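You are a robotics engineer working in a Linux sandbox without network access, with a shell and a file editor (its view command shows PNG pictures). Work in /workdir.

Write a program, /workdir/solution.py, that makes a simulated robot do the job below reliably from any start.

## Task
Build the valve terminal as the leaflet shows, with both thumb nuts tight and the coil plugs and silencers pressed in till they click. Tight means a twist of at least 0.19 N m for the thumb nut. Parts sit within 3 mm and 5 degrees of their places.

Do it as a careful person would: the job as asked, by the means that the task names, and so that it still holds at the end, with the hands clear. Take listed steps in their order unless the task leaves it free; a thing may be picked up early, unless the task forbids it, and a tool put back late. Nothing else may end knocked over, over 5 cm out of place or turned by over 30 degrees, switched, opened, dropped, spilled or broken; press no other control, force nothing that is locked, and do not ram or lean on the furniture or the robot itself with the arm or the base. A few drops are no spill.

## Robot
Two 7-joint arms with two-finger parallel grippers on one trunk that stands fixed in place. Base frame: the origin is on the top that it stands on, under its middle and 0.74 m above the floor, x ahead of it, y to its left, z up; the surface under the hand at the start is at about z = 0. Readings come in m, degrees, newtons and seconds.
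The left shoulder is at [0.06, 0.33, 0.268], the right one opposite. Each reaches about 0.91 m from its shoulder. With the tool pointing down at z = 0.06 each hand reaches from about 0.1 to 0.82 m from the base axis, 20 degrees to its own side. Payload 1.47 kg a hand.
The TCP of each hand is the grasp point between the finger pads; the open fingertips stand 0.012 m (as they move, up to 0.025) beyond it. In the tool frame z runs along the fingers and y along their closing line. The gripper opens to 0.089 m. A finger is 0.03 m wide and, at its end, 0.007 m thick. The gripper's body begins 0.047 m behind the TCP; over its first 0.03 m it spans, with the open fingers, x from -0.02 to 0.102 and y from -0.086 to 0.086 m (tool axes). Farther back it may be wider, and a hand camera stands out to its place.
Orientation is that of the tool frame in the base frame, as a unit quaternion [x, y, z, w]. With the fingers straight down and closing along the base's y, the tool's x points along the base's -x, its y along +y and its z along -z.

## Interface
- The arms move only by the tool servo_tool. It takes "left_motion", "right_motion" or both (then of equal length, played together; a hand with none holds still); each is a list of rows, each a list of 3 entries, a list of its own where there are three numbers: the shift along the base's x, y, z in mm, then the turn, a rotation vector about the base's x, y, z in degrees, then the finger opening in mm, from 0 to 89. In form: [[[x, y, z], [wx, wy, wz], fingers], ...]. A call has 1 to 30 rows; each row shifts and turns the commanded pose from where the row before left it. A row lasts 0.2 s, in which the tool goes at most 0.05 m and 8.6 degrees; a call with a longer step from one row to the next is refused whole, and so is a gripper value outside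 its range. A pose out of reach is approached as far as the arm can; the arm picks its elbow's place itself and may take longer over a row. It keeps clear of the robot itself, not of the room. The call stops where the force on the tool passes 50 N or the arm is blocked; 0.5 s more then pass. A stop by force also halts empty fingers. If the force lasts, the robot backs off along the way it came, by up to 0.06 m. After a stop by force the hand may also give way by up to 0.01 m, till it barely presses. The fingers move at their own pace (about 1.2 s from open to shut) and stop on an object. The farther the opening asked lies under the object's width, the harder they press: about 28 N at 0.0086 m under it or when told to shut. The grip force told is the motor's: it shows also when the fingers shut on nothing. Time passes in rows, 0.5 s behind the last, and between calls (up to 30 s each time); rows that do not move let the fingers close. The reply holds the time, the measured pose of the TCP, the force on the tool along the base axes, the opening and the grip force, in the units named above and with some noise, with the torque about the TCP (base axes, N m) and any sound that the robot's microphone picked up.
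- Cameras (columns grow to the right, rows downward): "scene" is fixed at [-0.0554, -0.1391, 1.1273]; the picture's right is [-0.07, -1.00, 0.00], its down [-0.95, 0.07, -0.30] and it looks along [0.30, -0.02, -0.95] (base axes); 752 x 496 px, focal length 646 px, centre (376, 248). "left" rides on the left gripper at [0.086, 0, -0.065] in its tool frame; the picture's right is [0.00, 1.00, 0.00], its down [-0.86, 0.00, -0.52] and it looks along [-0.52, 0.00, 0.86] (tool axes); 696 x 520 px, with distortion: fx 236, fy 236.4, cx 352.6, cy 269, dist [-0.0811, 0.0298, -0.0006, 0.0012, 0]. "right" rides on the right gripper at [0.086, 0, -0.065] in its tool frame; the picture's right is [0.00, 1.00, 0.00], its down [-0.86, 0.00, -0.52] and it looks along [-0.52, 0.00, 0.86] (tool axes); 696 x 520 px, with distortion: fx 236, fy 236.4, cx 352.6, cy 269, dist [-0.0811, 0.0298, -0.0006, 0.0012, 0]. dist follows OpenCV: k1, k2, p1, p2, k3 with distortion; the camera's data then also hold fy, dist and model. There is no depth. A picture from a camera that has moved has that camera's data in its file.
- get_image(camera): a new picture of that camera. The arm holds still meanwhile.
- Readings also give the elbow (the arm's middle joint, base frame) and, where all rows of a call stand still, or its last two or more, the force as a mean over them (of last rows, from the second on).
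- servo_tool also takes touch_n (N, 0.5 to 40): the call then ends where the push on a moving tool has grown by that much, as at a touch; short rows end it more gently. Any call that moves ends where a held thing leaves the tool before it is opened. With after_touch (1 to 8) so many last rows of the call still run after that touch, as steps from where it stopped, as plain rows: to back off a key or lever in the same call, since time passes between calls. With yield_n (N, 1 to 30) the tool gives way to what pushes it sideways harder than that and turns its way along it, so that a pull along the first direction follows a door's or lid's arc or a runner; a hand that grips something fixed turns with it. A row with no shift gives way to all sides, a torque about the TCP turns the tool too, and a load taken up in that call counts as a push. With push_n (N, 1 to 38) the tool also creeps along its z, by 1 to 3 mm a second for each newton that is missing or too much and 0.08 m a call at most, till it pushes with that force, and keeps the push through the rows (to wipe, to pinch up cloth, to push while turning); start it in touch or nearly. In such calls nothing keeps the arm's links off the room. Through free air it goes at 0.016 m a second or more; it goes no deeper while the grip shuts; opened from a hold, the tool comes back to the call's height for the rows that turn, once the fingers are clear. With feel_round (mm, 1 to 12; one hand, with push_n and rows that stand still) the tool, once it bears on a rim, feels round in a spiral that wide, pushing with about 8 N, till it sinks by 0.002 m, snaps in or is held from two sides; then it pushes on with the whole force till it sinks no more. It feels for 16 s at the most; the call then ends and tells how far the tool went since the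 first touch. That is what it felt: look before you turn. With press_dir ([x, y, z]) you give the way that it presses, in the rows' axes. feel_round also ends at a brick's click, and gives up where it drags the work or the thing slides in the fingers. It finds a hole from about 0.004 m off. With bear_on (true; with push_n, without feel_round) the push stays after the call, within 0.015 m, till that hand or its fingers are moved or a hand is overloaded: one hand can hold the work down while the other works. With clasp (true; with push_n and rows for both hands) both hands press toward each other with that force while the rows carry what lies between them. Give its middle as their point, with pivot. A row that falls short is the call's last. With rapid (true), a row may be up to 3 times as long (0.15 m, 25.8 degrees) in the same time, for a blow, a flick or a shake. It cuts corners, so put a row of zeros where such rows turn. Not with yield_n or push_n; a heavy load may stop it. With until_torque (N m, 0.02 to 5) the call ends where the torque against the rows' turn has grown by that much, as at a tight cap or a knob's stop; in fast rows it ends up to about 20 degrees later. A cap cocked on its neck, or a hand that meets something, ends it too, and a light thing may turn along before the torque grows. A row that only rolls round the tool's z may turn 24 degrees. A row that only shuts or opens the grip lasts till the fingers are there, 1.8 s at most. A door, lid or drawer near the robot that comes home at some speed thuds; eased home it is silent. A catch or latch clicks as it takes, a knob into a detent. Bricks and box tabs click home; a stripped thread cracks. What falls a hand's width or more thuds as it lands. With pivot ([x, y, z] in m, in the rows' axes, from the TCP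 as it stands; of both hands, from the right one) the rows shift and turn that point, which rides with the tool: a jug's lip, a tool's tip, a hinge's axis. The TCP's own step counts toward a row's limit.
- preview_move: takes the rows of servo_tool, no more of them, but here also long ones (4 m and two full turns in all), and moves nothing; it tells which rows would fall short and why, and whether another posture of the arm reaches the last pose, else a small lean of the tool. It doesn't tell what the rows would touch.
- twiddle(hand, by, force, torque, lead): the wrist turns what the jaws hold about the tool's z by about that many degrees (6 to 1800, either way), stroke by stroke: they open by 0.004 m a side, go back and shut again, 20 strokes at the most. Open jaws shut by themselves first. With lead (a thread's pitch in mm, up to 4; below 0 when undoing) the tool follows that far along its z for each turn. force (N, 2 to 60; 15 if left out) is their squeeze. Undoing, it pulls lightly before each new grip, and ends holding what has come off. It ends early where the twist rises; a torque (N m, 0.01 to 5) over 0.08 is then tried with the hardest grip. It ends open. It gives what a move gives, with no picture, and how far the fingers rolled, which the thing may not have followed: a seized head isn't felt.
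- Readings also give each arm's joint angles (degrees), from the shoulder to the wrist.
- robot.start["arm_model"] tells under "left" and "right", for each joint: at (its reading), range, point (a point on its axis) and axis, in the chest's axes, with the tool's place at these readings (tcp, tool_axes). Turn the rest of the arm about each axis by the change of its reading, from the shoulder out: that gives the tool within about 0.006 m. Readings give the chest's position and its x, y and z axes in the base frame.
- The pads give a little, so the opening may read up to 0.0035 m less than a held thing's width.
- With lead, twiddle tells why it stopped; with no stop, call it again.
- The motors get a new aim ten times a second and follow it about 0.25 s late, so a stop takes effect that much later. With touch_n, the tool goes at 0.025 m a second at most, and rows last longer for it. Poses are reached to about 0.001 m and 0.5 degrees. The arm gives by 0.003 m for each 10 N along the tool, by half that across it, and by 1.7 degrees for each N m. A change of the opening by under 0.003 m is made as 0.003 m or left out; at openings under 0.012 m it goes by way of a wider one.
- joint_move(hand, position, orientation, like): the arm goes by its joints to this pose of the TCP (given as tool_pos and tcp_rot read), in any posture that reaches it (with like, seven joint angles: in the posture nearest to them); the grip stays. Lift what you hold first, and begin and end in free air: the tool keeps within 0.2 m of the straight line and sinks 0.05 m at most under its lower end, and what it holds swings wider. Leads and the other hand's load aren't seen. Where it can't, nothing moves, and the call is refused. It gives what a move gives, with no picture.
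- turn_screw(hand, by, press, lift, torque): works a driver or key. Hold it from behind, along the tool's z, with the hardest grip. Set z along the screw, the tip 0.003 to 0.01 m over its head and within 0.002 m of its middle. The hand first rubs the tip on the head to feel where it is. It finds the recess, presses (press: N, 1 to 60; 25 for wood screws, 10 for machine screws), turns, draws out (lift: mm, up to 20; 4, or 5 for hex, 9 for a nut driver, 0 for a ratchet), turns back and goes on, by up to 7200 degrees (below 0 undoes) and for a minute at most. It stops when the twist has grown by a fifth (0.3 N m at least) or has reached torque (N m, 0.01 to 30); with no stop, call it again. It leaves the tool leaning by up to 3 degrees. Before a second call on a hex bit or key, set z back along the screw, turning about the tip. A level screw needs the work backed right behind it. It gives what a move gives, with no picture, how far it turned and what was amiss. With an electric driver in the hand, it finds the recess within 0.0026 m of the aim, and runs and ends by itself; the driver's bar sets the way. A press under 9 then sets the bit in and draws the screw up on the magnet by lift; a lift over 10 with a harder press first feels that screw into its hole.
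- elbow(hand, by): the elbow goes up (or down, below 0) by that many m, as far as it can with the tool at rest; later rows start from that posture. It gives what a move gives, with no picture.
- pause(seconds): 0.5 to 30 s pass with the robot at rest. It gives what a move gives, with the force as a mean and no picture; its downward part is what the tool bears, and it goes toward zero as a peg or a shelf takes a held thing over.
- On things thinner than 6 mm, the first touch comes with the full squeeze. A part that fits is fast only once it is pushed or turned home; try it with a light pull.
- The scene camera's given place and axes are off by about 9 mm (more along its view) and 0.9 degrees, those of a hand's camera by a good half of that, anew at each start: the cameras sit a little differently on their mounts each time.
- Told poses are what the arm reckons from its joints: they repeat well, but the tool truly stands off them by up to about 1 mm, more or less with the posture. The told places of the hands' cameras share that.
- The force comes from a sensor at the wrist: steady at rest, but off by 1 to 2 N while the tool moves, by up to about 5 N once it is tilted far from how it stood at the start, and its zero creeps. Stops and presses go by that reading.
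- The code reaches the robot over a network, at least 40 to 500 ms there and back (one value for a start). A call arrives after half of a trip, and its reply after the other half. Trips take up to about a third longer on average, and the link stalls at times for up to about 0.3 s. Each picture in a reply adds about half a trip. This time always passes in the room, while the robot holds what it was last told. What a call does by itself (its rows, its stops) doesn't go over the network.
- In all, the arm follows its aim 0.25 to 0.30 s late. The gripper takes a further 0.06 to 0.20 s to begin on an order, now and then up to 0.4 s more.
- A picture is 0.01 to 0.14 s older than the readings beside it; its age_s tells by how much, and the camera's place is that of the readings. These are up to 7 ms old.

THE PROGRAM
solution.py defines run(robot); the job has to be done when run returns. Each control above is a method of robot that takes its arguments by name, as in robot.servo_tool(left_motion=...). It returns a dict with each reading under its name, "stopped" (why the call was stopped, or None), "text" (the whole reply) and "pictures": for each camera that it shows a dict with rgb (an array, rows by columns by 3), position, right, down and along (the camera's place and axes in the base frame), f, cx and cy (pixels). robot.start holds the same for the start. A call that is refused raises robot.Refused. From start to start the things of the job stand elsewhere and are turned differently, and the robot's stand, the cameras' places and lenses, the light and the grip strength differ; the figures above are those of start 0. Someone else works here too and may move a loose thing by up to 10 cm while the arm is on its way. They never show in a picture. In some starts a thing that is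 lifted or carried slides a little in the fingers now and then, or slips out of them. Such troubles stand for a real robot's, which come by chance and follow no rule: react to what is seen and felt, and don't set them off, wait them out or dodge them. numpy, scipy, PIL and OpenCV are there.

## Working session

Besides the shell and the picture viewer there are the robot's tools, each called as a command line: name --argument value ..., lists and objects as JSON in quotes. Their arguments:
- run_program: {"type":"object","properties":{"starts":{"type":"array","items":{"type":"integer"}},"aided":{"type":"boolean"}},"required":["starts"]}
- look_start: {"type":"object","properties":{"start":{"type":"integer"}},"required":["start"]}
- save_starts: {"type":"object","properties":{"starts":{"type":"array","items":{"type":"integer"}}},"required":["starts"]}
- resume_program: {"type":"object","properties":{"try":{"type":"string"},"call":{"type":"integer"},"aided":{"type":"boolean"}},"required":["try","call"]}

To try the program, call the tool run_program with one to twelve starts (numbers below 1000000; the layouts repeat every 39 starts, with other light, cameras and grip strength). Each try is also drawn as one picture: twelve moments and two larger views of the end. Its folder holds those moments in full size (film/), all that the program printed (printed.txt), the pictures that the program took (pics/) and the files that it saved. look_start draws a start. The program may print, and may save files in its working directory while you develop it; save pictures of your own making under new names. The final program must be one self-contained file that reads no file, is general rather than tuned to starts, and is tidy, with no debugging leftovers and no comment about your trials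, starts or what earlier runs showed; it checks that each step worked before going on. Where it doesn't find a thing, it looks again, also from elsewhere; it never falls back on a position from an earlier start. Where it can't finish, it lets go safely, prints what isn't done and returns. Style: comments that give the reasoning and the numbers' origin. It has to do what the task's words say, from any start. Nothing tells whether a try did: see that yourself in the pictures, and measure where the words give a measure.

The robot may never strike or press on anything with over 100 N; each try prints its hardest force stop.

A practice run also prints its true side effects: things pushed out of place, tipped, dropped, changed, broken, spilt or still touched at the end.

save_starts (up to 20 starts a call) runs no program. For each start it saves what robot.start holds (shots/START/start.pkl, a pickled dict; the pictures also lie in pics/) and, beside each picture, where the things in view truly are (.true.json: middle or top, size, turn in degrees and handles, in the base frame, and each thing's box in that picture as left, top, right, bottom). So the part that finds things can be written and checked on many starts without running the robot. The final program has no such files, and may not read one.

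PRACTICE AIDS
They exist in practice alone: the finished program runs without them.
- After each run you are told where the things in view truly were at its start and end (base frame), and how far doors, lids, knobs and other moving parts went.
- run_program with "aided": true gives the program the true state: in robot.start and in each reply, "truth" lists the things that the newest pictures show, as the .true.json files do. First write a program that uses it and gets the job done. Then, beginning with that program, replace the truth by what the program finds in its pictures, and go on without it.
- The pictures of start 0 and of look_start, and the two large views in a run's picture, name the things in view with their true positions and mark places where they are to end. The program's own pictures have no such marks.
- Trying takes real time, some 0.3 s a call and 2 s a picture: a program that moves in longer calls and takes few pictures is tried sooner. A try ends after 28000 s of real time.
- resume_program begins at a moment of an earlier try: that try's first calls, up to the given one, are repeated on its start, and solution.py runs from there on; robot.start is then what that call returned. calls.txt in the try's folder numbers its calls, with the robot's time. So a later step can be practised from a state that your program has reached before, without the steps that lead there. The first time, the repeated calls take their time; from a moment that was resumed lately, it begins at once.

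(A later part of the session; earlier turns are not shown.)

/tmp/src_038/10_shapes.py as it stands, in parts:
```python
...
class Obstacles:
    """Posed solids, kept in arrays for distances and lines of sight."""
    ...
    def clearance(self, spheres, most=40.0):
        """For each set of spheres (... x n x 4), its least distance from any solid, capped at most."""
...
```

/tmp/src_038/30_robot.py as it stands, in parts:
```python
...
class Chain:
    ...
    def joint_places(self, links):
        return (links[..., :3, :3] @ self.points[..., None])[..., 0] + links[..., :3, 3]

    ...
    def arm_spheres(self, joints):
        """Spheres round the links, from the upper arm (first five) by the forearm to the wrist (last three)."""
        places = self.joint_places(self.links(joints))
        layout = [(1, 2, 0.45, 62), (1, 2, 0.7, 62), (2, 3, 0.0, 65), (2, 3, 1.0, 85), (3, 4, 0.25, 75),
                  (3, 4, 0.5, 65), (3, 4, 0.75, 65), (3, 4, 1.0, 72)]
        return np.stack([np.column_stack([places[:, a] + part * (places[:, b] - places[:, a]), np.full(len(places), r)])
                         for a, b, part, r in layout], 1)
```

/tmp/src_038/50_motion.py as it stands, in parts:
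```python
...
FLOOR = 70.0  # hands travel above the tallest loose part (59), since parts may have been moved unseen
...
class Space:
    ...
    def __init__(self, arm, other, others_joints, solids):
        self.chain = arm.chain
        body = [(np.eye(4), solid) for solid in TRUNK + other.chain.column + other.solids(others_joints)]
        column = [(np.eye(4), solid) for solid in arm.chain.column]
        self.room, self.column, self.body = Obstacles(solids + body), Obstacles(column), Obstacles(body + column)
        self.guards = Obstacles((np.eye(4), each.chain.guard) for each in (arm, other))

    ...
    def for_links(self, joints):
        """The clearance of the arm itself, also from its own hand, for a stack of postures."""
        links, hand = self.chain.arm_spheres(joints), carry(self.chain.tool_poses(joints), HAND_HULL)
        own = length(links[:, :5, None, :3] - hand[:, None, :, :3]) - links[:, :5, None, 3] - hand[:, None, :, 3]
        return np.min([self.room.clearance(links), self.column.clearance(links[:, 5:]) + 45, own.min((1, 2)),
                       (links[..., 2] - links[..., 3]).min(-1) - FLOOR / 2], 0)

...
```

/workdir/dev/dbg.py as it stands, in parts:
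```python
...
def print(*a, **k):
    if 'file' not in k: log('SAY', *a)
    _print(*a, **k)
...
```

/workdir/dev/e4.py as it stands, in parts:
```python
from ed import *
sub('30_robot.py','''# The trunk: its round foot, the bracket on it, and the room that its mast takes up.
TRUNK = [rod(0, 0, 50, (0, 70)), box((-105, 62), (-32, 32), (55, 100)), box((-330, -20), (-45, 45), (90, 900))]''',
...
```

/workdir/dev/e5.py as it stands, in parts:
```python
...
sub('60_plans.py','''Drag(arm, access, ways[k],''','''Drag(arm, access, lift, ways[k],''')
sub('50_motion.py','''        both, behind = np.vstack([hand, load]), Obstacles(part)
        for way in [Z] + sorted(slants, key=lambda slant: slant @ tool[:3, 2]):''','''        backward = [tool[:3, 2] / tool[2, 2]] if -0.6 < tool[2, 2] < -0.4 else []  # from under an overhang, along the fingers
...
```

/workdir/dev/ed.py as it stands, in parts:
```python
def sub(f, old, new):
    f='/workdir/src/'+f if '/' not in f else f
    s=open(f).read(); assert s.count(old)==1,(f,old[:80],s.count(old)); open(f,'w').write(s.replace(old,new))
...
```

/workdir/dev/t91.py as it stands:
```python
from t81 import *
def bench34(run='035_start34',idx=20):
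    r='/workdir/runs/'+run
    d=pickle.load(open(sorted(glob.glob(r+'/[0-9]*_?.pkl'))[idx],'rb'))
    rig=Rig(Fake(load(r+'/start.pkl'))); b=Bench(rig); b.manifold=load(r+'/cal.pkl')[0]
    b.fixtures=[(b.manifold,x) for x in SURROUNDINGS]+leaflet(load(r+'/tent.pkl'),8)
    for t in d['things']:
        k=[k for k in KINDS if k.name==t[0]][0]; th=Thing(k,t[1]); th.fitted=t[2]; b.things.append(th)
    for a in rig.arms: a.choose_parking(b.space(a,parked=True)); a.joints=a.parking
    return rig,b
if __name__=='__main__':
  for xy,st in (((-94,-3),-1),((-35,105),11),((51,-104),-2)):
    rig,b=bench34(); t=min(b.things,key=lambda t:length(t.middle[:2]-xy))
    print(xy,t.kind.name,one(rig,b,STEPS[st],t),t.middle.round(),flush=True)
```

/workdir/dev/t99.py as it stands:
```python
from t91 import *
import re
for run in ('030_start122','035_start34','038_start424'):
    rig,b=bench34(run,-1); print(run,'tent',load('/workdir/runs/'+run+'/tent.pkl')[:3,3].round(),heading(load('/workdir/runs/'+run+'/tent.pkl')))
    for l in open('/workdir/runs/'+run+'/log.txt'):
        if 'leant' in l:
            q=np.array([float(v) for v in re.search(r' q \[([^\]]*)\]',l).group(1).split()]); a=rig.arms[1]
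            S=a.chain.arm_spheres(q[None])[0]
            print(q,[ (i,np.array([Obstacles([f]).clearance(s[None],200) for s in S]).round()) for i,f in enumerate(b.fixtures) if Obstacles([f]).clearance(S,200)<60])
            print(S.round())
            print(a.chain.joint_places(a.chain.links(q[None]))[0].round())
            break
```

```bash
cd /workdir/dev; export OMP_NUM_THREADS=1; python t100.py "[0,34,1,22]"; python t99.py; grep -n "leant" ../runs/0[23]*/log.txt | cut -c1-260 | head -30
```

```text
left [  49.6   -3.4    5.9   95.5    0.3   87.9 -124.5] 
 [[ 60. 330. 268.]
 [ 60. 330. 268.]
 [ 49. 343. 560.]
 [ 78. 300. 564.]
 [274.  16. 628.]
 [274.  16. 628.]
 [317. -47. 531.]] 
 [[ 0.    0.   -1.  ]
 [ 0.76  0.65  0.  ]
 [ 0.04 -0.05 -1.  ]
 [ 0.82  0.57  0.01]
 [-0.57  0.82  0.04]
 [ 0.82  0.57  0.  ]
 [-0.   -0.    1.  ]]
right [-87.3 -14.9  -1.3 111.7  -0.4  83.2  91.5] 
 [[  60. -330.  268.]
 [  60. -330.  268.]
 [  56. -255.  551.]
 [  58. -305.  565.]
 [  66. -655.  601.]
 [  66. -655.  601.]
 [  68. -731.  504.]] 
 [[ 0.    0.    1.  ]
 [ 1.    0.05 -0.  ]
 [-0.01  0.26  0.97]
 [ 1.    0.03  0.01]
 [ 0.03 -0.99 -0.12]
 [ 1.    0.03 -0.  ]
 [-0.    0.   -1.  ]]
030_start122 tent [ 580. -222.    0.] -82.8669207996843
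[ 152. -110.  -72.  164.  -50.  132.   63.] []
[[ 169. -388.  223.   62.]
 [ 230. -420.  198.   62.]
 [ 303. -459.  168.   65.]
 [ 331. -418.  183.   85.]
 [ 290. -351.  221.   75.]
 [ 249. -283.  260.   65.]
 [ 208. -216.  299.   65.]
 [ 167. -149.  337.   72.]]
[[  60. -330.  268.]
 [  60. -330.  268.]
 [ 303. -459.  168.]
 [ 331. -418.  183.]
 [ 167. -149.  337.]
 [ 167. -149.  337.]
 [ 100. -164.  235.]]
035_start34 tent [554.  31.   0.] -129.77298350303218
[  19.   68.   49.   74.  -25.  114. -151.] [(0, array([123,  93,  54,  64, 101, 138, 165, 185])), (4, array([200, 183, 120,  72,  40,  47,  48,  42])), (5, array([200, 200, 174, 121,  70,  56,  73,  86]))]
[[ 175. -290.  317.   62.]
 [ 240. -268.  345.   62.]
 [ 317. -241.  378.   65.]
 [ 316. -200.  346.   85.]
 [ 352. -126.  315.   75.]
 [ 388.  -52.  284.   65.]
 [ 424.   22.  253.   65.]
 [ 460.   95.  222.   72.]]
[[  60. -330.  268.]
 [  60. -330.  268.]
 [ 317. -241.  378.]
 [ 316. -200.  346.]
 [ 460.   95.  222.]
 [ 460.   95.  222.]
 [ 400.   86.  115.]]
038_start424 tent [556.  33.   0.] -129.41931526467707
[  19.   68.   49.   74.  -25.  114. -151.] [(0, array([123,  94,  55,  65, 101, 138, 165, 185])), (4, array([200, 187, 123,  75,  42,  48,  49,  43])), (5, array([200, 200, 177, 124,  73,  58,  74,  86]))]
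[[ 176. -290.  317.   62.]
 [ 240. -268.  345.   62.]
 [ 317. -242.  378.   65.]
 [ 316. -200.  346.   85.]
 [ 352. -126.  315.   75.]
 [ 388.  -52.  284.   65.]
 [ 424.   22.  253.   65.]
 [ 460.   95.  222.   72.]]
[[  60. -330.  268.]
 [  60. -330.  268.]
 [ 317. -242.  378.]
 [ 316. -200.  346.]
 [ 460.   95.  222.]
 [ 460.   95.  222.]
 [ 400.   86.  115.]]
../runs/030_start122/log.txt:597:  #420 1062s servo r {'touch_n': 8} [  98.6 -239.2  105.5] F [-1.8  0.2  0.4] w 44.4 T [-0.02 -0.23  0.15] q [ 152 -110  -72  164  -50  132   63] dR  stopped in row 1 (right hand): the arm was blocked (forearm on somethi {'the 
../runs/035_start34/log.txt:584:  #412 996s servo r {'touch_n': 5} [306.4  -6.4  35.7] F [-0.3 -0.1  0. ] w 17.8 T [ 0.02 -0.05  0.03] q [  19   68   49   74  -25  114 -151] dR   {'the right forearm leant on something, up to 19 N': ''} 
../runs/035_start34/log.txt:585:  #413 997s servo r {'touch_n': 3} [307.3  -5.5  28.8] F [-0.5 -0.2  0. ] w 17.8 T [ 0.03 -0.06  0.04] q [  19   69   48   74  -26  113 -151] dR   {'the right forearm leant on something, up to 29 N': ''} 
../runs/035_start34/log.txt:586:  #414 998s servo r  [306.4  -5.3  28.9] F [-0.4 -0.3  0.2] w 37.4 T [ 0.05 -0.05  0.03] q [  19   69   49   74  -25  113 -151] dR   {'the right forearm leant on something, up to 30 N': ''} 
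../runs/035_start34/log.txt:587:  #415 1000s servo r {'touch_n': 15} [303.3  -7.   48.8] F [-0.3 -0.2 -0.2] w 37.4 T [ 0.01 -0.02  0.02] q [  18   67   50   75  -24  115 -151] dR   {'the right forearm leant on something, up to 29 N': ''} 
../runs/038_start424/log.txt:592:  #419 1143s servo r {'touch_n': 5} [307.2  -5.7  36.5] F [ 0.5 -0.6 -0.2] w 18.0 T [ 0.01  0.02 -0.15] q [  19   68   49   74  -25  114 -151] dR   {'the right forearm leant on something, up to 22 N': ''} 
../runs/038_start424/log.txt:593:  #420 1145s servo r {'touch_n': 3} [308.7  -5.4  29.2] F [ 0.6 -0.7 -0.8] w 18.0 T [-0.03  0.07 -0.17] q [  19   69   49   74  -26  113 -151] dR   {'the right forearm leant on something, up to 34 N': '', 'hardest press of base
../runs/038_start424/log.txt:594:  #421 1146s servo r  [306.6  -5.3  25.6] F [ 0.3 -1.1 -0.2] w 27.6 T [ 0.02  0.02 -0.18] q [  19   70   49   74  -26  113 -151] dR  stopped in row 1 (right hand): the force on the tool passed its limit  {'the right forearm lea
```

View /workdir/v/arm.png

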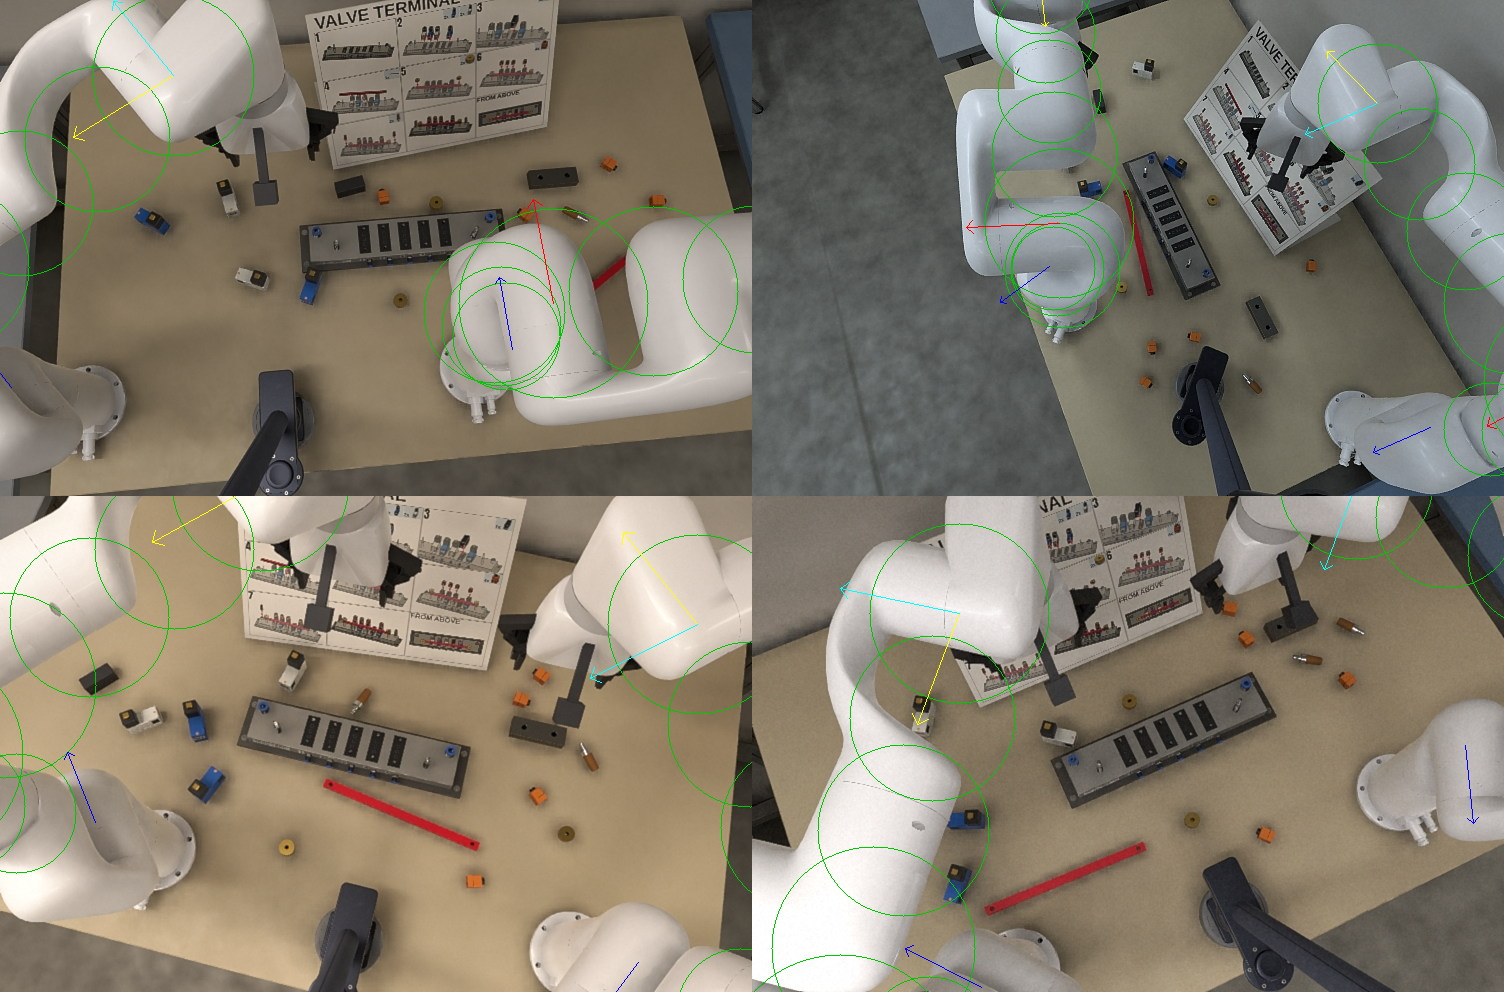

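```bash
cd /workdir/dev; export OMP_NUM_THREADS=1; cat > e1.py <<'EOF'
from ed import sub
sub('30_robot.py','''                         for a, b, part, r in layout], 1)
''','''                         for a, b, part, r in layout], 1)

    def bulges(self, joints):
        """Spheres round what stands out of those: the forearm's plate beside the elbow, its tube, and its bow to the wrist."""
        links = self.links(joints)
        wrist, axes = self.joint_places(links)[:, 5], (links[:, 3:6, :3, :3] @ self.axes[3:6, :, None])[..., 0]
        # From the wrist: along the elbow's axis, back along the forearm, along the wrist's axis; then the radius.
        layout = np.array([[60, 335, 0, 52], [60, 265, 0, 50], [0, 255, 0, 52], [0, 180, 0, 50],
                           [0, 125, 45, 42], [0, 70, 70, 40], [0, 0, 62, 50]], float)
        centres = wrist[:, None] - np.sign(self.axes[0, 2]) * layout[:, :3] @ axes
        elbow_side = self.joint_places(links)[:, 3] - np.sign(self.axes[0, 2]) * 60 * axes[:, 0]
        centres = np.concatenate([elbow_side[:, None], centres], 1)
        return np.dstack([centres, np.broadcast_to(np.r_[55, layout[:, 3]], centres.shape[:2])])
''')
EOF
python e1.py; cd ..; python build.py dev/dbg.py >/dev/null; cd dev; head -20 core.py; python t100.py "[0,34,1,22]" >/dev/null
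```

```text
import sys,glob,pickle,json,time,os
sys.path.insert(0,'/workdir/dev'); sys.path.insert(0,'/workdir')
for _f in sorted(glob.glob('/workdir/src/*.py')): exec(compile(open(_f).read(),_f,'exec'))
from mont import mont
np.set_printoptions(suppress=True,precision=2,linewidth=200)
def load(f):
    d=pickle.load(open(f,'rb'))
    if isinstance(d,dict) and 'P' in d and np.ndim(d['P']['rgb'])<3: d['P']['rgb']=cv2.imdecode(d['P']['rgb'],1)
    return d
def tool_of(st,h):
    T=shift(*(1000*np.array(st[h+'_tool_pos']))); T[:3,:3]=Rotation.from_quat(st[h+'_tcp_rot']).as_matrix(); return T
def start_view(s,h):
    d=load(f'/workdir/shots/{s}/start.pkl'); T=tool_of(d,h); c=Camera(d['pictures'][h],T)
    return View(c,d['pictures'][h],1000*d[h+'_grip_width'])
def file_view(f,cam,h):
    d=load(f); return View(cam,d['P'],1000*d['state'][h+'_grip_width'])
NOTHING=Obstacles([])
def overlay(view,items,scale=1,around=None,size=None,cover=NOTHING,gamma=0.8):
    im=(255*(np.clip(view.rgb[:,:,::-1],0,255)/255)**gamma).astype(np.uint8); o=np.zeros(2)
    if around is not None:
```

View /workdir/v/arm.png

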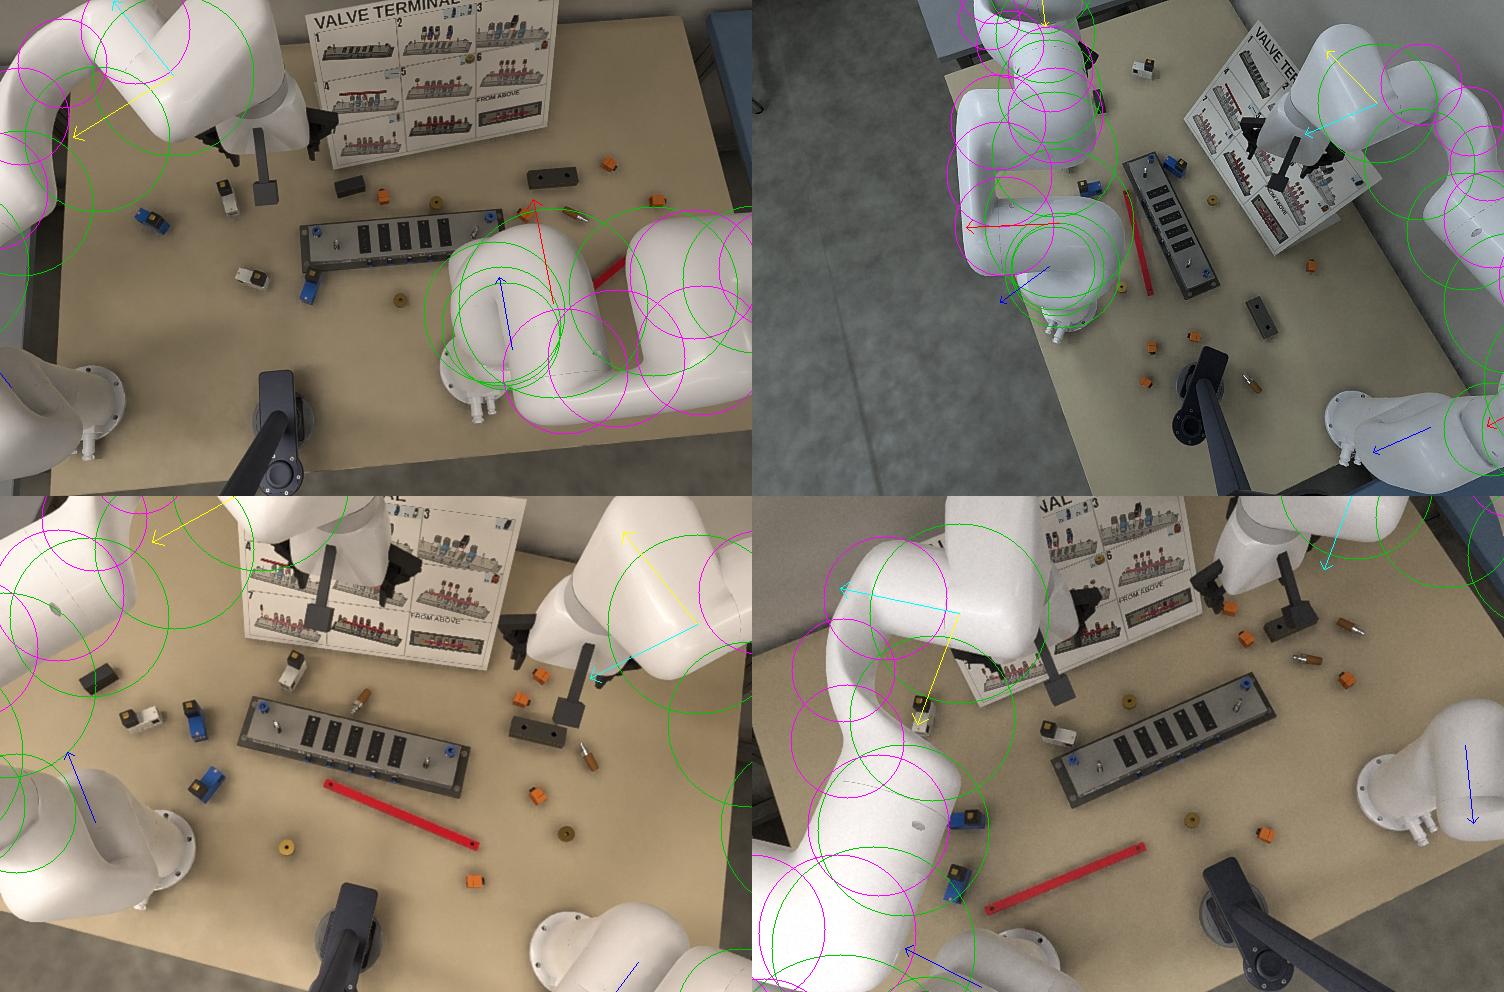

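```bash
cd /workdir/dev; export OMP_NUM_THREADS=1; cat > e1.py <<'EOF'
from ed import sub
import re
s=open('/workdir/src/30_robot.py').read()
i=s.index('    def bulges(')
s=s[:i]+'''    def bulges(self, joints):
        """Spheres round what stands out of those: the forearm's plate beside the elbow, its tube, and its bow to the wrist."""
        links = self.links(joints)
        places = self.joint_places(links)
        axes = -np.sign(self.axes[0, 2]) * (links[:, 3:6, :3, :3] @ self.axes[3:6, :, None])[..., 0]
        # From the elbow (3) or the wrist (5): along the elbow's axis, back along the forearm, along the wrist's axis.
        layout = [(3, (60, 0, 0), 55), (5, (60, 335, 0), 52), (5, (60, 265, 0), 50), (5, (0, 255, 0), 52),
                  (5, (0, 180, 0), 50), (5, (0, 125, 45), 42), (5, (0, 70, 70), 40), (5, (0, 0, 62), 50)]
        return np.stack([np.column_stack([places[:, joint] + np.array(way) @ axes, np.full(len(places), r)])
                         for joint, way, r in layout], 1)
'''
open('/workdir/src/30_robot.py','w').write(s)
sub('50_motion.py','''        self.guards = Obstacles(''','''        self.things = Obstacles(solids)
        self.guards = Obstacles(''')
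sub('50_motion.py','''        return np.min([self.room.clearance(links), self.column.clearance(links[:, 5:]) + 45, own.min((1, 2)),
                       (links[..., 2] - links[..., 3]).min(-1) - FLOOR / 2], 0)''','''        return np.min([self.room.clearance(links), self.things.clearance(self.chain.bulges(joints)), own.min((1, 2)),
                       self.column.clearance(links[:, 5:]) + 45, (links[..., 2] - links[..., 3]).min(-1) - FLOOR / 2], 0)''')
EOF
python e1.py; cat > t101.py <<'EOF'
from t91 import *
for run in ('035_start34','038_start424'):
    rig,b=bench34(run,-1); a=rig.arms[1]
    for q in ([19,68,49,74,-25,114,-151],[18,67,50,75,-24,115,-151]):
        S=a.chain.bulges(np.array([q],float))[0]
        print([ (i,np.array([Obstacles([f]).clearance(s[None],200) for s in S]).round()) for i,f in enumerate(b.fixtures) if Obstacles([f]).clearance(S,200)<60])
    print([(f[0][:3,3].round(),f[1].centre.round(),f[1].half.round()) for f in b.fixtures])
EOF
python t101.py; grep -n "TENT\|LEAFLET" ../src/*.py | head -20
```

```text
[(0, array([ 52,  15,  48,  93, 128, 121, 125, 152])), (4, array([73, 41, -8, 47, 51, 19,  0,  4])), (5, array([131,  95,  34,  66,  53,  30,  30,  52]))]
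[(0, array([ 48,  12,  45,  90, 125, 118, 123, 151])), (4, array([76, 47, -3, 50, 52, 21,  3,  7])), (5, array([134, 101,  39,  71,  54,  28,  28,  51]))]
[(array([332., 191.,   0.]), array([  0., 558., 750.]), array([1500.,  142.,  750.])), (array([332., 191.,   0.]), array([-1075.,   -92.,   150.]), array([425., 508., 150.])), (array([332., 191.,   0.]), array([1075.,  -92.,  150.]), array([425., 508., 150.])), (array([554.,  31.,   0.]), array([0., 0., 0.]), array([218., 100.,   0.])), (array([478.,  95.,   0.]), array([  0.,   6., 156.]), array([218.,  14., 156.])), (array([554.,  31.,   0.]), array([  0.,  74., 132.]), array([158.,  30., 132.]))]
[(0, array([ 52,  16,  48,  93, 128, 121, 125, 152])), (4, array([76, 43, -6, 48, 52, 20,  1,  4])), (5, array([134,  98,  37,  68,  54,  31,  30,  53]))]
[(0, array([ 49,  12,  45,  90, 125, 118, 123, 150])), (4, array([79, 49, -1, 51, 54, 22,  3,  7])), (5, array([137, 103,  42,  73,  55,  29,  29,  51]))]
[(array([332., 191.,   0.]), array([  0., 558., 750.]), array([1500.,  142.,  750.])), (array([332., 191.,   0.]), array([-1075.,   -92.,   150.]), array([425., 508., 150.])), (array([332., 191.,   0.]), array([1075.,  -92.,  150.]), array([425., 508., 150.])), (array([556.,  33.,   0.]), array([0., 0., 0.]), array([218., 100.,   0.])), (array([479.,  96.,   0.]), array([  0.,   6., 156.]), array([218.,  14., 156.])), (array([556.,  33.,   0.]), array([  0.,  74., 132.]), array([158.,  30., 132.]))]
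../src/20_parts.py:61:LEAFLET_ZONE = [(shift(y=65) @ turn(-24 * X), box((-370, 370), (0, 60), (0, 290))),
../src/70_lookout.py:58:        bench.fixtures += [(bench.manifold @ pose, solid) for pose, solid in LEAFLET_ZONE]
```

```bash
cd /workdir; grep -vE "^  #" runs/038_start415/log.txt | tail -70 | cut -c1-260; cat dev/t98.py; cd dev; python t98.py 2>&1 | tail -60 | cut -c1-200
```

```text
AGAIN fitting the right silencer 1923s
INSPECTED silencer [ 119.7  -250.96    8.48]
AGAIN fitting the right silencer 1923s
DRAG silencer [ 120. -251.    8.] left way [ 83. -56.   0.] tool z [-0.68 -0.18 -0.71] cost 15
   obs 15 things 0.4s  +silen(120,-251,8|-123,93 s1.0 t2.1)
   obs 15 things 0.3s -silen(137,-262,8|-123,93 s0.0 t2.1) +silen(119,-252,8|-127,93 s1.1 t1.9?)
   truth after []
AGAIN fitting the right silencer 1948s
INSPECTED silencer [ 118.68 -251.96    8.48]
AGAIN fitting the right silencer 1948s
DRAG silencer [ 119. -252.    8.] left way [ 80. -60.   0.] tool z [-0.68 -0.18 -0.71] cost 17
   obs 15 things 0.3s  +silen(119,-252,8|-127,93 s1.0 t2.1)
   obs 14 things 0.3s -silen(144,-270,8|-127,93 s0.0 t2.1) 
   truth after []
AGAIN fitting the right silencer 1974s
SEARCH
   obs 14 things 0.2s  
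SEARCH
   obs 15 things 0.3s  +silen(116,-250,8|-126,93 s0.7 t2.0?)
INSPECTED silencer [ 116.41 -249.99    8.48]
AGAIN fitting the right silencer 1994s
DRAG silencer [ 116. -250.    8.] left way [ 81. -59.   0.] tool z [-0.68 -0.18 -0.71] cost 19
   obs 15 things 0.3s  +silen(117,-250,8|-123,93 s1.0 t2.1)
   obs 14 things 0.3s -silen(133,-262,8|-123,93 s0.0 t2.1) 
   truth after []
AGAIN fitting the right silencer 2026s
SEARCH
   obs 14 things 0.2s  
SEARCH
   obs 15 things 0.3s  +silen(117,-250,8|-133,93 s0.7 t2.1?)
INSPECTED silencer [ 117.32 -250.3     8.48]
AGAIN fitting the right silencer 2050s
PICK silencer [ 117. -250.    8.] right STAGE to [132. -30.  10.] cost 19 85 14 real 2885
   obs 15 things 0.2s  
SAY fitting the right silencer: the hand did not get through (out of reach)
   obs 15 things 0.1s  
AGAIN fitting the right silencer 2091s
INSPECTED silencer [ 117.32 -250.3     8.48]
AGAIN fitting the right silencer 2091s
DRAG silencer [ 117. -250.    8.] left way [ 51. -48.   0.] tool z [-0.71  0.   -0.71] cost 27
SAY fitting the right silencer: no free way for the arm
   obs 15 things 0.1s  
AGAIN fitting the right silencer 2091s
DRAG silencer [ 117. -250.    8.] right way [ 73. -68.   0.] tool z [-0.87  0.   -0.5 ] cost 35
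SAY fitting the right silencer: no free way for the arm
   obs 15 things 0.1s  
AGAIN fitting the right silencer 2109s
DRAG silencer [ 117. -250.    8.] left way [ 51. -48.   0.] tool z [-0.71  0.   -0.71] cost 42
SAY fitting the right silencer: no free way for the arm
   obs 15 things 0.1s  
AGAIN fitting the right silencer 2109s
DRAG silencer [ 117. -250.    8.] right way [ 73. -68.   0.] tool z [-0.87  0.   -0.5 ] cost 51
SAY fitting the right silencer: no free way for the arm
   obs 15 things 0.2s  
AGAIN fitting the right silencer 2109s
DRAG silencer [ 117. -250.    8.] left way [ 51. -48.   0.] tool z [-0.87  0.   -0.5 ] cost 48
SAY fitting the right silencer: no free way for the arm
   obs 15 things 0.1s  
AGAIN fitting the right silencer 2109s
DRAG silencer [ 117. -250.    8.] right way [-29.  27.   0.] tool z [-0.   -0.71 -0.71] cost 57
SAY fitting the right silencer: no free way for the arm
   obs 15 things 0.1s  
AGAIN fitting the right silencer 2109s
DRAG silencer [ 117. -250.    8.] left way [ 51. -48.   0.] tool z [-0.87  0.   -0.5 ] cost 63
SAY fitting the right silencer: no free way for the arm
   obs 15 things 0.1s  
AGAIN fitting the right silencer 2109s
SAY Stopped: fitting the right silencer does not succeed. Not done: fitting the right silencer, pressing in the right silencer.
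   obs 15 things 0.1s  
SAY real 3048 cpu 281 sim 2161 calls 993 pics 170 fitted 13
from core import *
import re
rig=Rig(Fake(load('/workdir/runs/038_start415/start.pkl')))
for f in sorted(glob.glob('/workdir/runs/0[23]*_start*/log.txt')):
    L=open(f).read().split('\n')
    for i,l in enumerate(L):
        if l.startswith('DRAG'):
            blk=list(itertools.takewhile(lambda x:not x.startswith(('AGAIN','SAY','DONE')),L[i+1:i+60]))
            pu=[x for x in blk if 'push_n' in x]
            if not pu: continue
            q=np.array([float(v) for v in re.search(r' q \[([^\]]*)\]',pu[0]).group(1).split()]); a=rig.arms[' r ' in pu[0][:24]]
            T=a.chain.tool_poses(q[None])[0]; pos=[np.array([float(v) for v in re.search(r'\} \[([^\]]*)\]',x).group(1).split()]) for x in pu]
            after=[x for x in blk if 'obs' in x][-1]; tr=[x for x in blk if 'truth after' in x]
            print(f.split('/')[3],l[5:l.index(' tool')][:60],'lean %.0f'%np.degrees(np.arccos(-T[2,2])),'X' if abs(T[2,1])>0.2 else 'Y','hand %.0f'%length(pos[-1]-pos[0]),re.findall(r'\+\w+ ?\([^|]*',after)[-2:],tr and tr[0][15:70])
024_start4 thumb nut [ 235. -119.    9.] axis [-0.41 -0.91 -0.  ] left  lean 25 X hand 0 [] [('mb nut', array([-29.9, -22.7,   0.4]), -18.0, 0)]
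028_start42 clamp bar [239. 141.   5.] right way [-22.  33.   0.] lean 0 Y hand 40 ['+clamp(218,174,5'] [('mp bar', array([-21.7,  35.3,  -0. ]), -91.0, 0), ('
028_start43 silencer [238.  -2.   8.] right way [ -4. -20.   0.] lean 1 Y hand 18 [] [('mp bar', array([-27.9,  51.6,  -3.5]), -89.0, 0), ('
028_start43 silencer [235. -19.   8.] right way [  4. -20.   0.] lean 0 Y hand 19 [] [('mp bar', array([-24.7,  68.8,  -3.5]), -89.0, 0), ('
028_start43 silencer [242. -33.   8.] right way [ -8. -39.   0.] lean 0 Y hand 39 ['+silen(184,-178,8', '+silen(235,-71,8'] [('lencer', array([ -8.2, -37. ,  -0.5]), -17.0, 93)]
028_start51 silencer [243. 138.   8.] right way [-58. -39.   0.] lean 0 Y hand 33 [] [('lencer', array([  0.7, -10.1,  -0.5]), -169.0, 93)]
028_start51 silencer [244. 129.   8.] right way [-69.  14.   0.] lean 0 Y hand 20 ['+silen(234,128,8'] [(' block', array([56.4,  5.4, 36.5]), -90.0, 0), ('len
028_start51 silencer [234. 127.   8.] right way [-69.  14.   0.] lean 0 Y hand 32 [] [(' block', array([66.4,  7. , 36.5]), -90.0, 0), ('len
028_start52 silencer [359.  76.   8.] right way [ 58. -39.   0.] lean 1 Y hand 32 ['+silen(362,66,8'] [(' valve', array([-58.8,  -5.6,  51.5]), -90.0, 0), ('
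028_start52 silencer [362.  66.   8.] right way [39.  8.  0.] lean 0 Y hand 41 ['+silen(381,64,8'] [(' block', array([-62.1, -32.1,  36.5]), 91.0, 0), ('l
028_start52 silencer [381.  65.   8.] right way [39. -8.  0.] lean 0 Y hand 32 [] [('lencer', array([ 4.8, -4.7, -0.5]), 5.0, 93)]
028_start57 coil plug [357. 114.   9.] right way [ 69. -14.   0.] lean 0 Y hand 71 ['+coil (427,102,9'] [('l plug', array([ 70.5, -11.8,   0.1]), 89.0, 90)]
028_start93 blue valve [353. 317.  21.] right way [-69.  14.   0.] lean 1 Y hand 31 [] [(' valve', array([-22.3,   4.8,  -4.2]), 132.0, 91), (
028_start93 silencer [ 349. -171.    8.] right way [-39. -58.   0.] lean 1 Y hand 33 ['+silen(345,-183,8'] [('lencer', array([ -4.7, -12. ,  -0.5]), -145.0, 93)]
030_start120 clamp bar [239. 142.   5.] right way [-22.  33.   0.] lean 0 Y hand 1 ['+clamp(239,141,5'] [('mp bar', array([ 0.2,  0.2, -0.1]), -91.0, 0), ('len
030_start120 clamp bar [239. 141.   5.] right way [-22.  33.   0.] lean 0 Y hand 40 ['+white(92,170,30', '+clamp(218,175,5'] [('mp bar', array([-21.1,  33.5,  -0.1]), -91.0, 0), ('
030_start122 thumb nut [  97. -252.    9.] left way [14. 69.  0.] lean 45 X hand 23 ['+thumb(98,-248,11'] [('mb nut', array([-0.1,  3.7,  1.4]), 33.0, 38)]
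030_start122 thumb nut [  98. -248.   11.] left way [39. 58.  0.] lean 45 X hand 11 ['+thumb(92,-256,9'] [('mb nut', array([-4.5, -8.1, -2. ]), 37.0, 0)]
030_start122 thumb nut [  92. -256.    9.] left way [14. 69.  0.] lean 46 X hand 25 ['+thumb(93,-253,11'] [('mb nut', array([0.6, 2.2, 1.4]), 34.0, 38)]
030_start122 thumb nut [  93. -253.   11.] right way [14. 69.  0.] lean 45 X hand 21 ['+thumb(89,-259,9'] [('mb nut', array([-4.2, -5.9, -2. ]), 40.0, 0)]
030_start122 thumb nut [  89. -259.    9.] right way [14. 69.  0.] lean 45 X hand 10 ['+thumb(90,-260,9'] [('mb nut', array([ 2.1, -0.7,  0.4]), 39.0, 0)]
030_start134 coil plug [ 161. -373.    9.] left way [ 69. -14.   0.] lean 45 X hand 69 ['+coil (229,-388,9'] [('l plug', array([ 67.9, -14.6,   0.1]), -113.0, 90)]
032_start21 coil plug [  80. -193.    9.] left way [58. 39.  0.] lean 25 X hand 69 ['+coil (135,-156,9'] [('l plug', array([54.1, 35.7,  0.2]), -53.0, 90)]
032_start26 silencer [ 478. -176.    8.] right way [-14. -69.   0.] lean 0 Y hand 32 [] [('lencer', array([-8.9, -5.4, -0.5]), -124.0, 93)]
032_start27 thumb nut [ 77. -46.   9.] left way [-14. -69.   0.] lean 1 Y hand 20 ['+thumb(160,-187,9', '+thumb(73,-54,11'] [('mb nut', array([-2. , -6.4,  1.4]), -33.0, 38), ('l 
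032_start27 thumb nut [ 74. -52.  11.] left way [ 14. -69.   0.] lean 1 Y hand 72 ['+thumb(161,-187,9', '+thumb(70,-112,12'] [('mb nut', array([ -4.3, -59.6,   2. ]), 0.0, 90), ('l
032_start27 thumb nut [  71. -112.   12.] left way [ 22. -33.   0.] lean 1 Y hand 41 ['+thumb(79,-139,9'] [('mb nut', array([  9.3, -26. ,  -3.3]), 34.0, 180), (
032_start27 thumb nut [  80. -138.    9.] left way [-11. -17.   0.] lean 25 X hand 19 ['+thumb(73,-151,9'] []
032_start27 thumb nut [ 161. -187.    9.] left way [17. 11.  0.] lean 25 X hand 18 ['+thumb(176,-177,9'] []
035_start29 coil plug [  91. -223.    9.] left way [14. 69.  0.] lean 45 X hand 70 ['+coil (105,-155,9'] []
035_start32 clamp bar [226. 223.   5.] right way [-33. -22.   0.] lean 1 Y hand 37 ['+clamp(195,204,5'] []
035_start34 coil plug [-35. 106.   9.] left way [-14.  69.   0.] lean 0 Y hand 42 ['+coil (-42,144,9'] []
035_start34 coil plug [-42. 144.   9.] right way [-22.  33.   0.] lean 25 Y hand 39 ['+coil (-65,177,9'] []
035_start36 clamp bar [  94. -253.    5.] left way [-39.  58.   0.] lean 45 X hand 69 ['+clamp(54,-197,5'] []
035_start37 clamp bar [235. 159.   5.] right way [-39.  58.   0.] lean 1 Y hand 70 ['+clamp(197,219,5'] []
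035_start38 clamp bar [224. 115.   5.] right way [-11.  17.   0.] lean 0 Y hand 21 ['+clamp(213,134,5'] []
035_start64 silencer [ 122. -247.    8.] left way [39. 58.  0.] lean 45 X hand 21 ['+silen(124,-238,8'] []
035_start64 silencer [ 125. -239.    8.] left way [39. 58.  0.] lean 45 X hand 21 ['+silen(127,-232,8'] []
035_start64 silencer [ 127. -232.    8.] left way [14. 69.  0.] lean 45 X hand 22 ['+silen(125,-224,8'] []
037_start151 silencer [-93.  -3.   8.] left way [-7. 70.  0.] lean 60 Y hand 70 [] [('lencer', array([-9.1, 68.4, -0.5]), -32.0, 93)]
037_start151 silencer [-102.   65.    8.] left way [19. 67.  0.] lean 44 X hand 12 ['+silen(-83,121,8'] [('lencer', array([18.5, 55.7, -0.5]), -34.0, 93), ('l 
038_start392 coil plug [175. 202.   9.] right way [-46. -53.   0.] lean 25 X hand 67 ['+coil (134,151,9'] []
038_start393 clamp bar [238. 143.   5.] right way [-20.   0.   0.] lean 1 Y hand 19 ['+clamp(219,141,5'] []
038_start394 silencer [240.   0.   8.] right way [ -3. -70.   0.] lean 25 Y hand 48 ['+thumb(128,-141,9', '+silen(233,-45,8'] []
038_start394 silencer [233. -45.   8.] left way [  1. -20.   0.] lean 1 Y hand 10 ['+silen(234,-57,8'] []
038_start394 blue valve [382.  65.  11.] left way [ 9. 18.  0.] lean 1 Y hand 20 ['+blue (391,83,11'] []
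038_start394 blue valve [391.  83.  11.] left way [  5. 100.   0.] lean 0 Y hand 98 ['+blue (395,181,11'] []
038_start415 white valve [160. 315.  30.] left way [49. 87.  0.] lean 60 X hand 100 ['+white(205,399,30'] []
038_start415 silencer [ 124. -248.    8.] left way [ 97. -26.   0.] lean 45 X hand 20 ['+silen(121,-251,8'] []
038_start415 silencer [ 121. -251.    8.] left way [ 91. -41.   0.] lean 45 X hand 21 ['+silen(120,-251,8'] []
038_start415 silencer [ 120. -251.    8.] left way [ 83. -56.   0.] lean 45 X hand 20 ['+silen(119,-252,8'] []
038_start415 silencer [ 119. -252.    8.] left way [ 80. -60.   0.] lean 46 X hand 32 [] []
038_start415 silencer [ 116. -250.    8.] left way [ 81. -59.   0.] lean 45 X hand 20 [] []
038_start424 coil plug [97. 44.  9.] right way [22. 98.  0.] lean 24 Y hand 80 ['+coil (108,94,9'] []
038_start424 silencer [-94.  -3.   8.] left way [27. 96.  0.] lean 60 Y hand 100 [] []
038_start424 silencer [-67.  93.   8.] left way [26. 65.  0.] lean 1 Y hand 22 ['+silen(-68,91,8'] []
038_start424 silencer [-68.  91.   8.] left way [24. 66.  0.] lean 1 Y hand 21 ['+silen(-69,89,8'] []
038_start424 silencer [-69.  89.   8.] left way [23. 66.  0.] lean 0 Y hand 21 ['+silen(-69,89,8'] []
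038_start424 silencer [-69.  88.   8.] left way [24. 66.  0.] lean 0 Y hand 21 ['+silen(-76,87,8'] []
038_start424 silencer [-76.  88.   8.] left way [27. 96.  0.] lean 45 X hand 99 ['+silen(-50,184,9'] []
```

```bash
cd /workdir; cat dev/dbg.py; cat dev/x_sil.py; cat dev/t91.py; cat dev/t94.py
```

```text
import pickle, os, time, traceback
np.set_printoptions(suppress=True, precision=2, linewidth=250)
LOG = open('log.txt', 'w')
def log(*a): print(*a, file=LOG, flush=True)
SKIP = ('left_', 'right_', 'chest', 't:', 'left joints', 'right joints')
G = dict(n=0, pics=0, truth=[], job=None, t0=time.time())
_call = Rig.call
def _logged(self, control, **a):
    try: r = _call(self, control, **a)
    except self.robot.Refused as e:
        G['n'] += 1; log('   REFUSED', control, e, np.round(a.get('like', 0))); raise
    G['n'] += 1
    if r.get('truth') is not None and r.get('pictures'): G['truth'] = r['truth']
    keys = {k: v for k, v in r.items() if not k.startswith(SKIP) and not k.startswith('stopped') and k not in ('text', 'pictures', 'truth', 't', 'stopped', 'taken')}
    side = a.get('hand') or a.get('camera') or ('left' if 'left_motion' in a else 'right')
    arm = self.arms[side == 'right']
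    opts = {k: v for k, v in a.items() if not k.endswith('_motion') and k not in ('position', 'orientation', 'like', 'hand', 'camera', 'press_dir')}
    extra = 'dq %.1f' % np.abs(arm.joints - a['like']).max() if control == 'joint_move' else ''
    if control == 'get_image':
        G['pics'] += 1; job = G['job']; P = dict(r['pictures'][side]); P['rgb'] = cv2.imencode('.png', np.asarray(P['rgb'], np.uint8))[1]
        h = job.hands.hold
        pickle.dump(dict(P=P, truth=r.get('truth'), state={k: v for k, v in self.arms[0].readings.items() if k not in ('pictures', 'truth', 'text', 'arm_model')},
                         things=[(t.kind.name, t.pose, t.fitted, t.sharpness, t.trust) for t in job.bench.things], fitted=list(job.fitted), n=G['n'],
                         hold=h and (h.thing.kind.name, h.pose, tuple(h.move.grasp))), open('%03d_%s.pkl' % (G['pics'], side[0]), 'wb'))
        log('  #%d PIC %03d_%s' % (G['n'], G['pics'], side[0]), 'by', traceback.extract_stack()[-3].name); return r
    log('  #%d %.0fs %s %s' % (G['n'], self.arms[0].readings['t'], control[:5], side[0]), opts or '', arm.tool[:3, 3].round(1), 'F', arm.force, 'w %.1f' % arm.opening, 'T', np.array(arm.readings[side + '_wrist_torque']), 'q', arm.joints.round().astype(int), 'dR', difference(G.get('ref', arm.tool), arm.tool)[3:].round(1) if control != 'joint_move' and 'ref' in G else '', (r.get('stopped') or '')[:70], keys or '', extra)
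    return r
Rig.call = _logged
def wrap(cls, name, after=None, before=None):
    old = getattr(cls, name)
    def new(self, *a, **k):
        b = before(self, *a, **k) if before else None
        r = old(self, *a, **k)
        if after: after(self, r, b, *a, **k)
        return r
    setattr(cls, name, new)
def truth_near(c, d=20): return [(u['name'][-6:], (1000 * np.array(u['centre']) - c).round(1), u['yaw'], u['tilt']) for u in G['truth'] if length(1000 * np.array(u['centre']) - c) < d]
def _begun(self, *a):
    b = self.bench; pickle.dump((b.manifold, [x.camera.mount for x in b.rig.arms]), open('cal.pkl', 'wb')); pickle.dump(self.sheets[0][0], open('tent.pkl', 'wb'))
    log('BEGUN M', b.manifold[:2, 3], round(heading(b.manifold), 1), len(self.sightings), 'tent', self.sheets[0][0][:2, 3], [difference(x.camera.told_mount, x.camera.mount) for x in b.rig.arms])
wrap(Lookout, 'begin', _begun)
def _obs(self, r, b, view):
    old, t0 = b; now = self.bench.things
    f = lambda t: '%s(%.0f,%.0f,%.0f|%.0f,%.0f s%.1f t%.1f%s)' % (t.kind.name.replace('silencer holder', 'holder')[:5], *t.middle, heading(t.pose), np.degrees(np.arccos(np.clip(t.pose[2, 2], -1, 1))), t.sharpness, t.trust, '?' * t.unsure)
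    log('   obs %d things %.1fs' % (len(now), time.time() - t0), ' '.join('-' + f(t) for t in old if t not in now and not any(length(u.middle - t.middle) < 8 and u.kind is t.kind for u in now)), ' '.join('+' + f(t) for t in now if t not in old))
wrap(Lookout, 'observe', _obs, lambda self, *a: (list(self.bench.things), time.time()))
def _rec(evidences, kind, point, places):
    t0 = time.time(); r = _reconstruct(evidences, kind, point, places)
    log('STUDY', kind.name, point.round(), len(evidences), 'views ->', r and (r.middle.round(1), 'up', r.pose[2, :3].round(2), 'yaw %.0f' % heading(r.pose)), '%.0fs' % (time.time() - t0), 'truth', truth_near(r.middle if r else point, 20 if r else 80)); return r
_reconstruct, reconstruct = reconstruct, _rec
wrap(Job, 'lose', None, lambda self, step: log('LOSE', step.name, 'b %.2f' % G.get('backing', 0), truth_near(apply(self.bench.manifold @ step.place, step.kind.shape.middle), 40)))
wrap(Lookout, 'search', None, lambda self: log('SEARCH'))
wrap(Lookout, 'inspect', lambda self, r, b, t: r and log('INSPECTED', t.kind.name, t.middle))
wrap(Hands, 'drag', lambda self, r, b, t, d: log('   truth after', truth_near(b, 80)), lambda self, t, d: (log('DRAG', t.kind.name, t.middle.round(), d.arm.side, 'way', d.way.round(), 'tool z', d.access.pose[:3, 2], 'cost %.0f' % d.access.cost), t.middle)[1])
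wrap(Job, 'attempt', lambda self, r, b, task: log('DONE' if r else 'AGAIN', task.name, '%.0fs' % self.rig.arms[0].readings['t']))
wrap(Hands, 'pick', None, lambda self, t, m: log('PICK', t.kind.name, t.middle.round(), m.arm.side, 'fits' if m.fits else 'STAGE to %s' % m.place.pose[:3, 3].round(), 'cost %.0f %.0f %.0f' % (m.grasp.cost, m.pick.cost, m.place.cost), 'real %.0f' % (time.time() - G['t0'])))
def _held(self, r, b, thing, move):
    tm = shift(*self.shape.middle); log('   hold vs plan', difference(inverse(move.grasp.tool) @ tm, self.pose @ tm))
wrap(Hold, '__init__', _held)
def _meas(self, r, b, view):
    tm = shift(*self.shape.middle); log('   measure %.2f' % r, difference(b @ tm, self.pose @ tm), 'truth', truth_near(apply(view.tool @ self.pose, self.shape.middle)))
wrap(Hold, 'measure', _meas, lambda self, v: self.pose)
wrap(Job, 'manifold_in', lambda self, r, b, view, step, *a: log('   manifold', difference(self.bench.manifold @ step.place, r @ step.place)))
wrap(Job, 'seat', lambda self, r, b, step, arm, tool: log('SEAT', step.name, r, 'from', b, 'to', difference(tool, arm.tool)), lambda self, step, arm, tool: (G.update(ref=tool), difference(tool, arm.tool))[1])
wrap(Job, 'come_over', lambda self, r, b, *a: G.update(ref=r[1]))
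wrap(Hands, 'withdraw', lambda *a: G.pop('ref', 0))
wrap(Job, 'locate', lambda self, r, b, step, arm: log('   locate %.1f b %.2f' % (r, G['backing']), truth_near(apply(self.bench.manifold @ step.place, step.kind.shape.middle))))
_bf = best_fit
def best_fit(*a):
    r = _bf(*a); G['backing'] = r[1]; return r
_refine = refine
def refine(view, thing, cover, prior):
    p = thing.middle; r = _refine(view, thing, cover, prior)
    if prior is not ON_TABLE: log('   low %.2f' % r, thing.middle - p, 'truth', truth_near(thing.middle))
    return r
_print = print
def print(*a, **k):
    if 'file' not in k: log('SAY', *a)
    _print(*a, **k)
wrap(Job, '__init__', lambda self, r, b, robot: (G.update(job=self), pickle.dump(robot.start, open('start.pkl', 'wb'))))
_run = run
def run(robot):
    try: _run(robot)
    except Exception: log(traceback.format_exc()); raise
    finally: print('real %.0f cpu %.0f sim %.0f calls %d pics %d fitted %d' % (time.time() - G['t0'], time.process_time(), G['job'].rig.arms[0].readings['t'], G['n'], G['pics'], len(G['job'].fitted)))
_init = Job.__init__
def _only(self, robot):
    _init(self, robot)
    self.tasks = [t for t in self.tasks if t.step.kind is MUFFLER]
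Job.__init__ = _only
Job.make_room = lambda self, _: True
from t81 import *
def bench34(run='035_start34',idx=20):
    r='/workdir/runs/'+run
    d=pickle.load(open(sorted(glob.glob(r+'/[0-9]*_?.pkl'))[idx],'rb'))
    rig=Rig(Fake(load(r+'/start.pkl'))); b=Bench(rig); b.manifold=load(r+'/cal.pkl')[0]
    b.fixtures=[(b.manifold,x) for x in SURROUNDINGS]+leaflet(load(r+'/tent.pkl'),8)
    for t in d['things']:
        k=[k for k in KINDS if k.name==t[0]][0]; th=Thing(k,t[1]); th.fitted=t[2]; b.things.append(th)
    for a in rig.arms: a.choose_parking(b.space(a,parked=True)); a.joints=a.parking
    return rig,b
if __name__=='__main__':
  for xy,st in (((-94,-3),-1),((-35,105),11),((51,-104),-2)):
    rig,b=bench34(); t=min(b.things,key=lambda t:length(t.middle[:2]-xy))
    print(xy,t.kind.name,one(rig,b,STEPS[st],t),t.middle.round(),flush=True)
from t91 import *
rig,b=bench34(idx=-1); b.things=[x for x in b.things if x.fitted or x.kind is STAND or x.middle[0]<-80]; t=min(b.things,key=lambda t:length(t.middle[:2]-(-94,-3))); step=STEPS[-1]; goal=b.manifold@step.place
print([a.parking.round() for a in rig.arms],[(a.chain.low,a.chain.high) for a in rig.arms][0])
for n in range(8):
    for a in rig.arms: a.joints=a.parking
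    t0=time.time(); m=b.plan(t,goal)
    if m is None:
        d=b.plan_drag(t)
        if not d: print('none'); break
        print('drag',d.arm.side,t.middle.round(),d.way.round(),'z',d.access.pose[:3,2].round(2),'x',d.access.pose[:3,0].round(2),'hover',d.access.hover[:3,3].round(),d.access.joints.round(),'cost %.0f %.0f'%(d.access.cost,d.cost),'%.0fs'%(time.time()-t0))
        try: v,l=way(b.space(d.arm),d.arm.joints,d.access.joints,hand_spheres(0),(np.inf,)); print('  route',np.round(v))
        except Setback: print('  noroute',b.space(d.arm).for_travel(d.access.joints[None],hand_spheres(0))); b.barred.append((d.arm.side,d.access.pose)); continue
        t.pose=shift(*d.way)@t.pose; continue
    print('move',m.arm.side,t.middle.round(),m.fits,'z',(m.pick.pose@m.grasp.tool)[:3,2].round(2),m.pick.joints.round(),m.place.joints.round(),'%.0f+%.0f+%.0f'%(m.grasp.cost,m.pick.cost,m.place.cost),'%.0fs'%(time.time()-t0))
    if not drive(b,m,t): print('  noroute'); b.barred.append((m.arm.side,m.pick.pose@m.grasp.tool)); continue
    if m.fits or m.place.cost<30: print('OK'); break
    t.pose=m.place.pose
```

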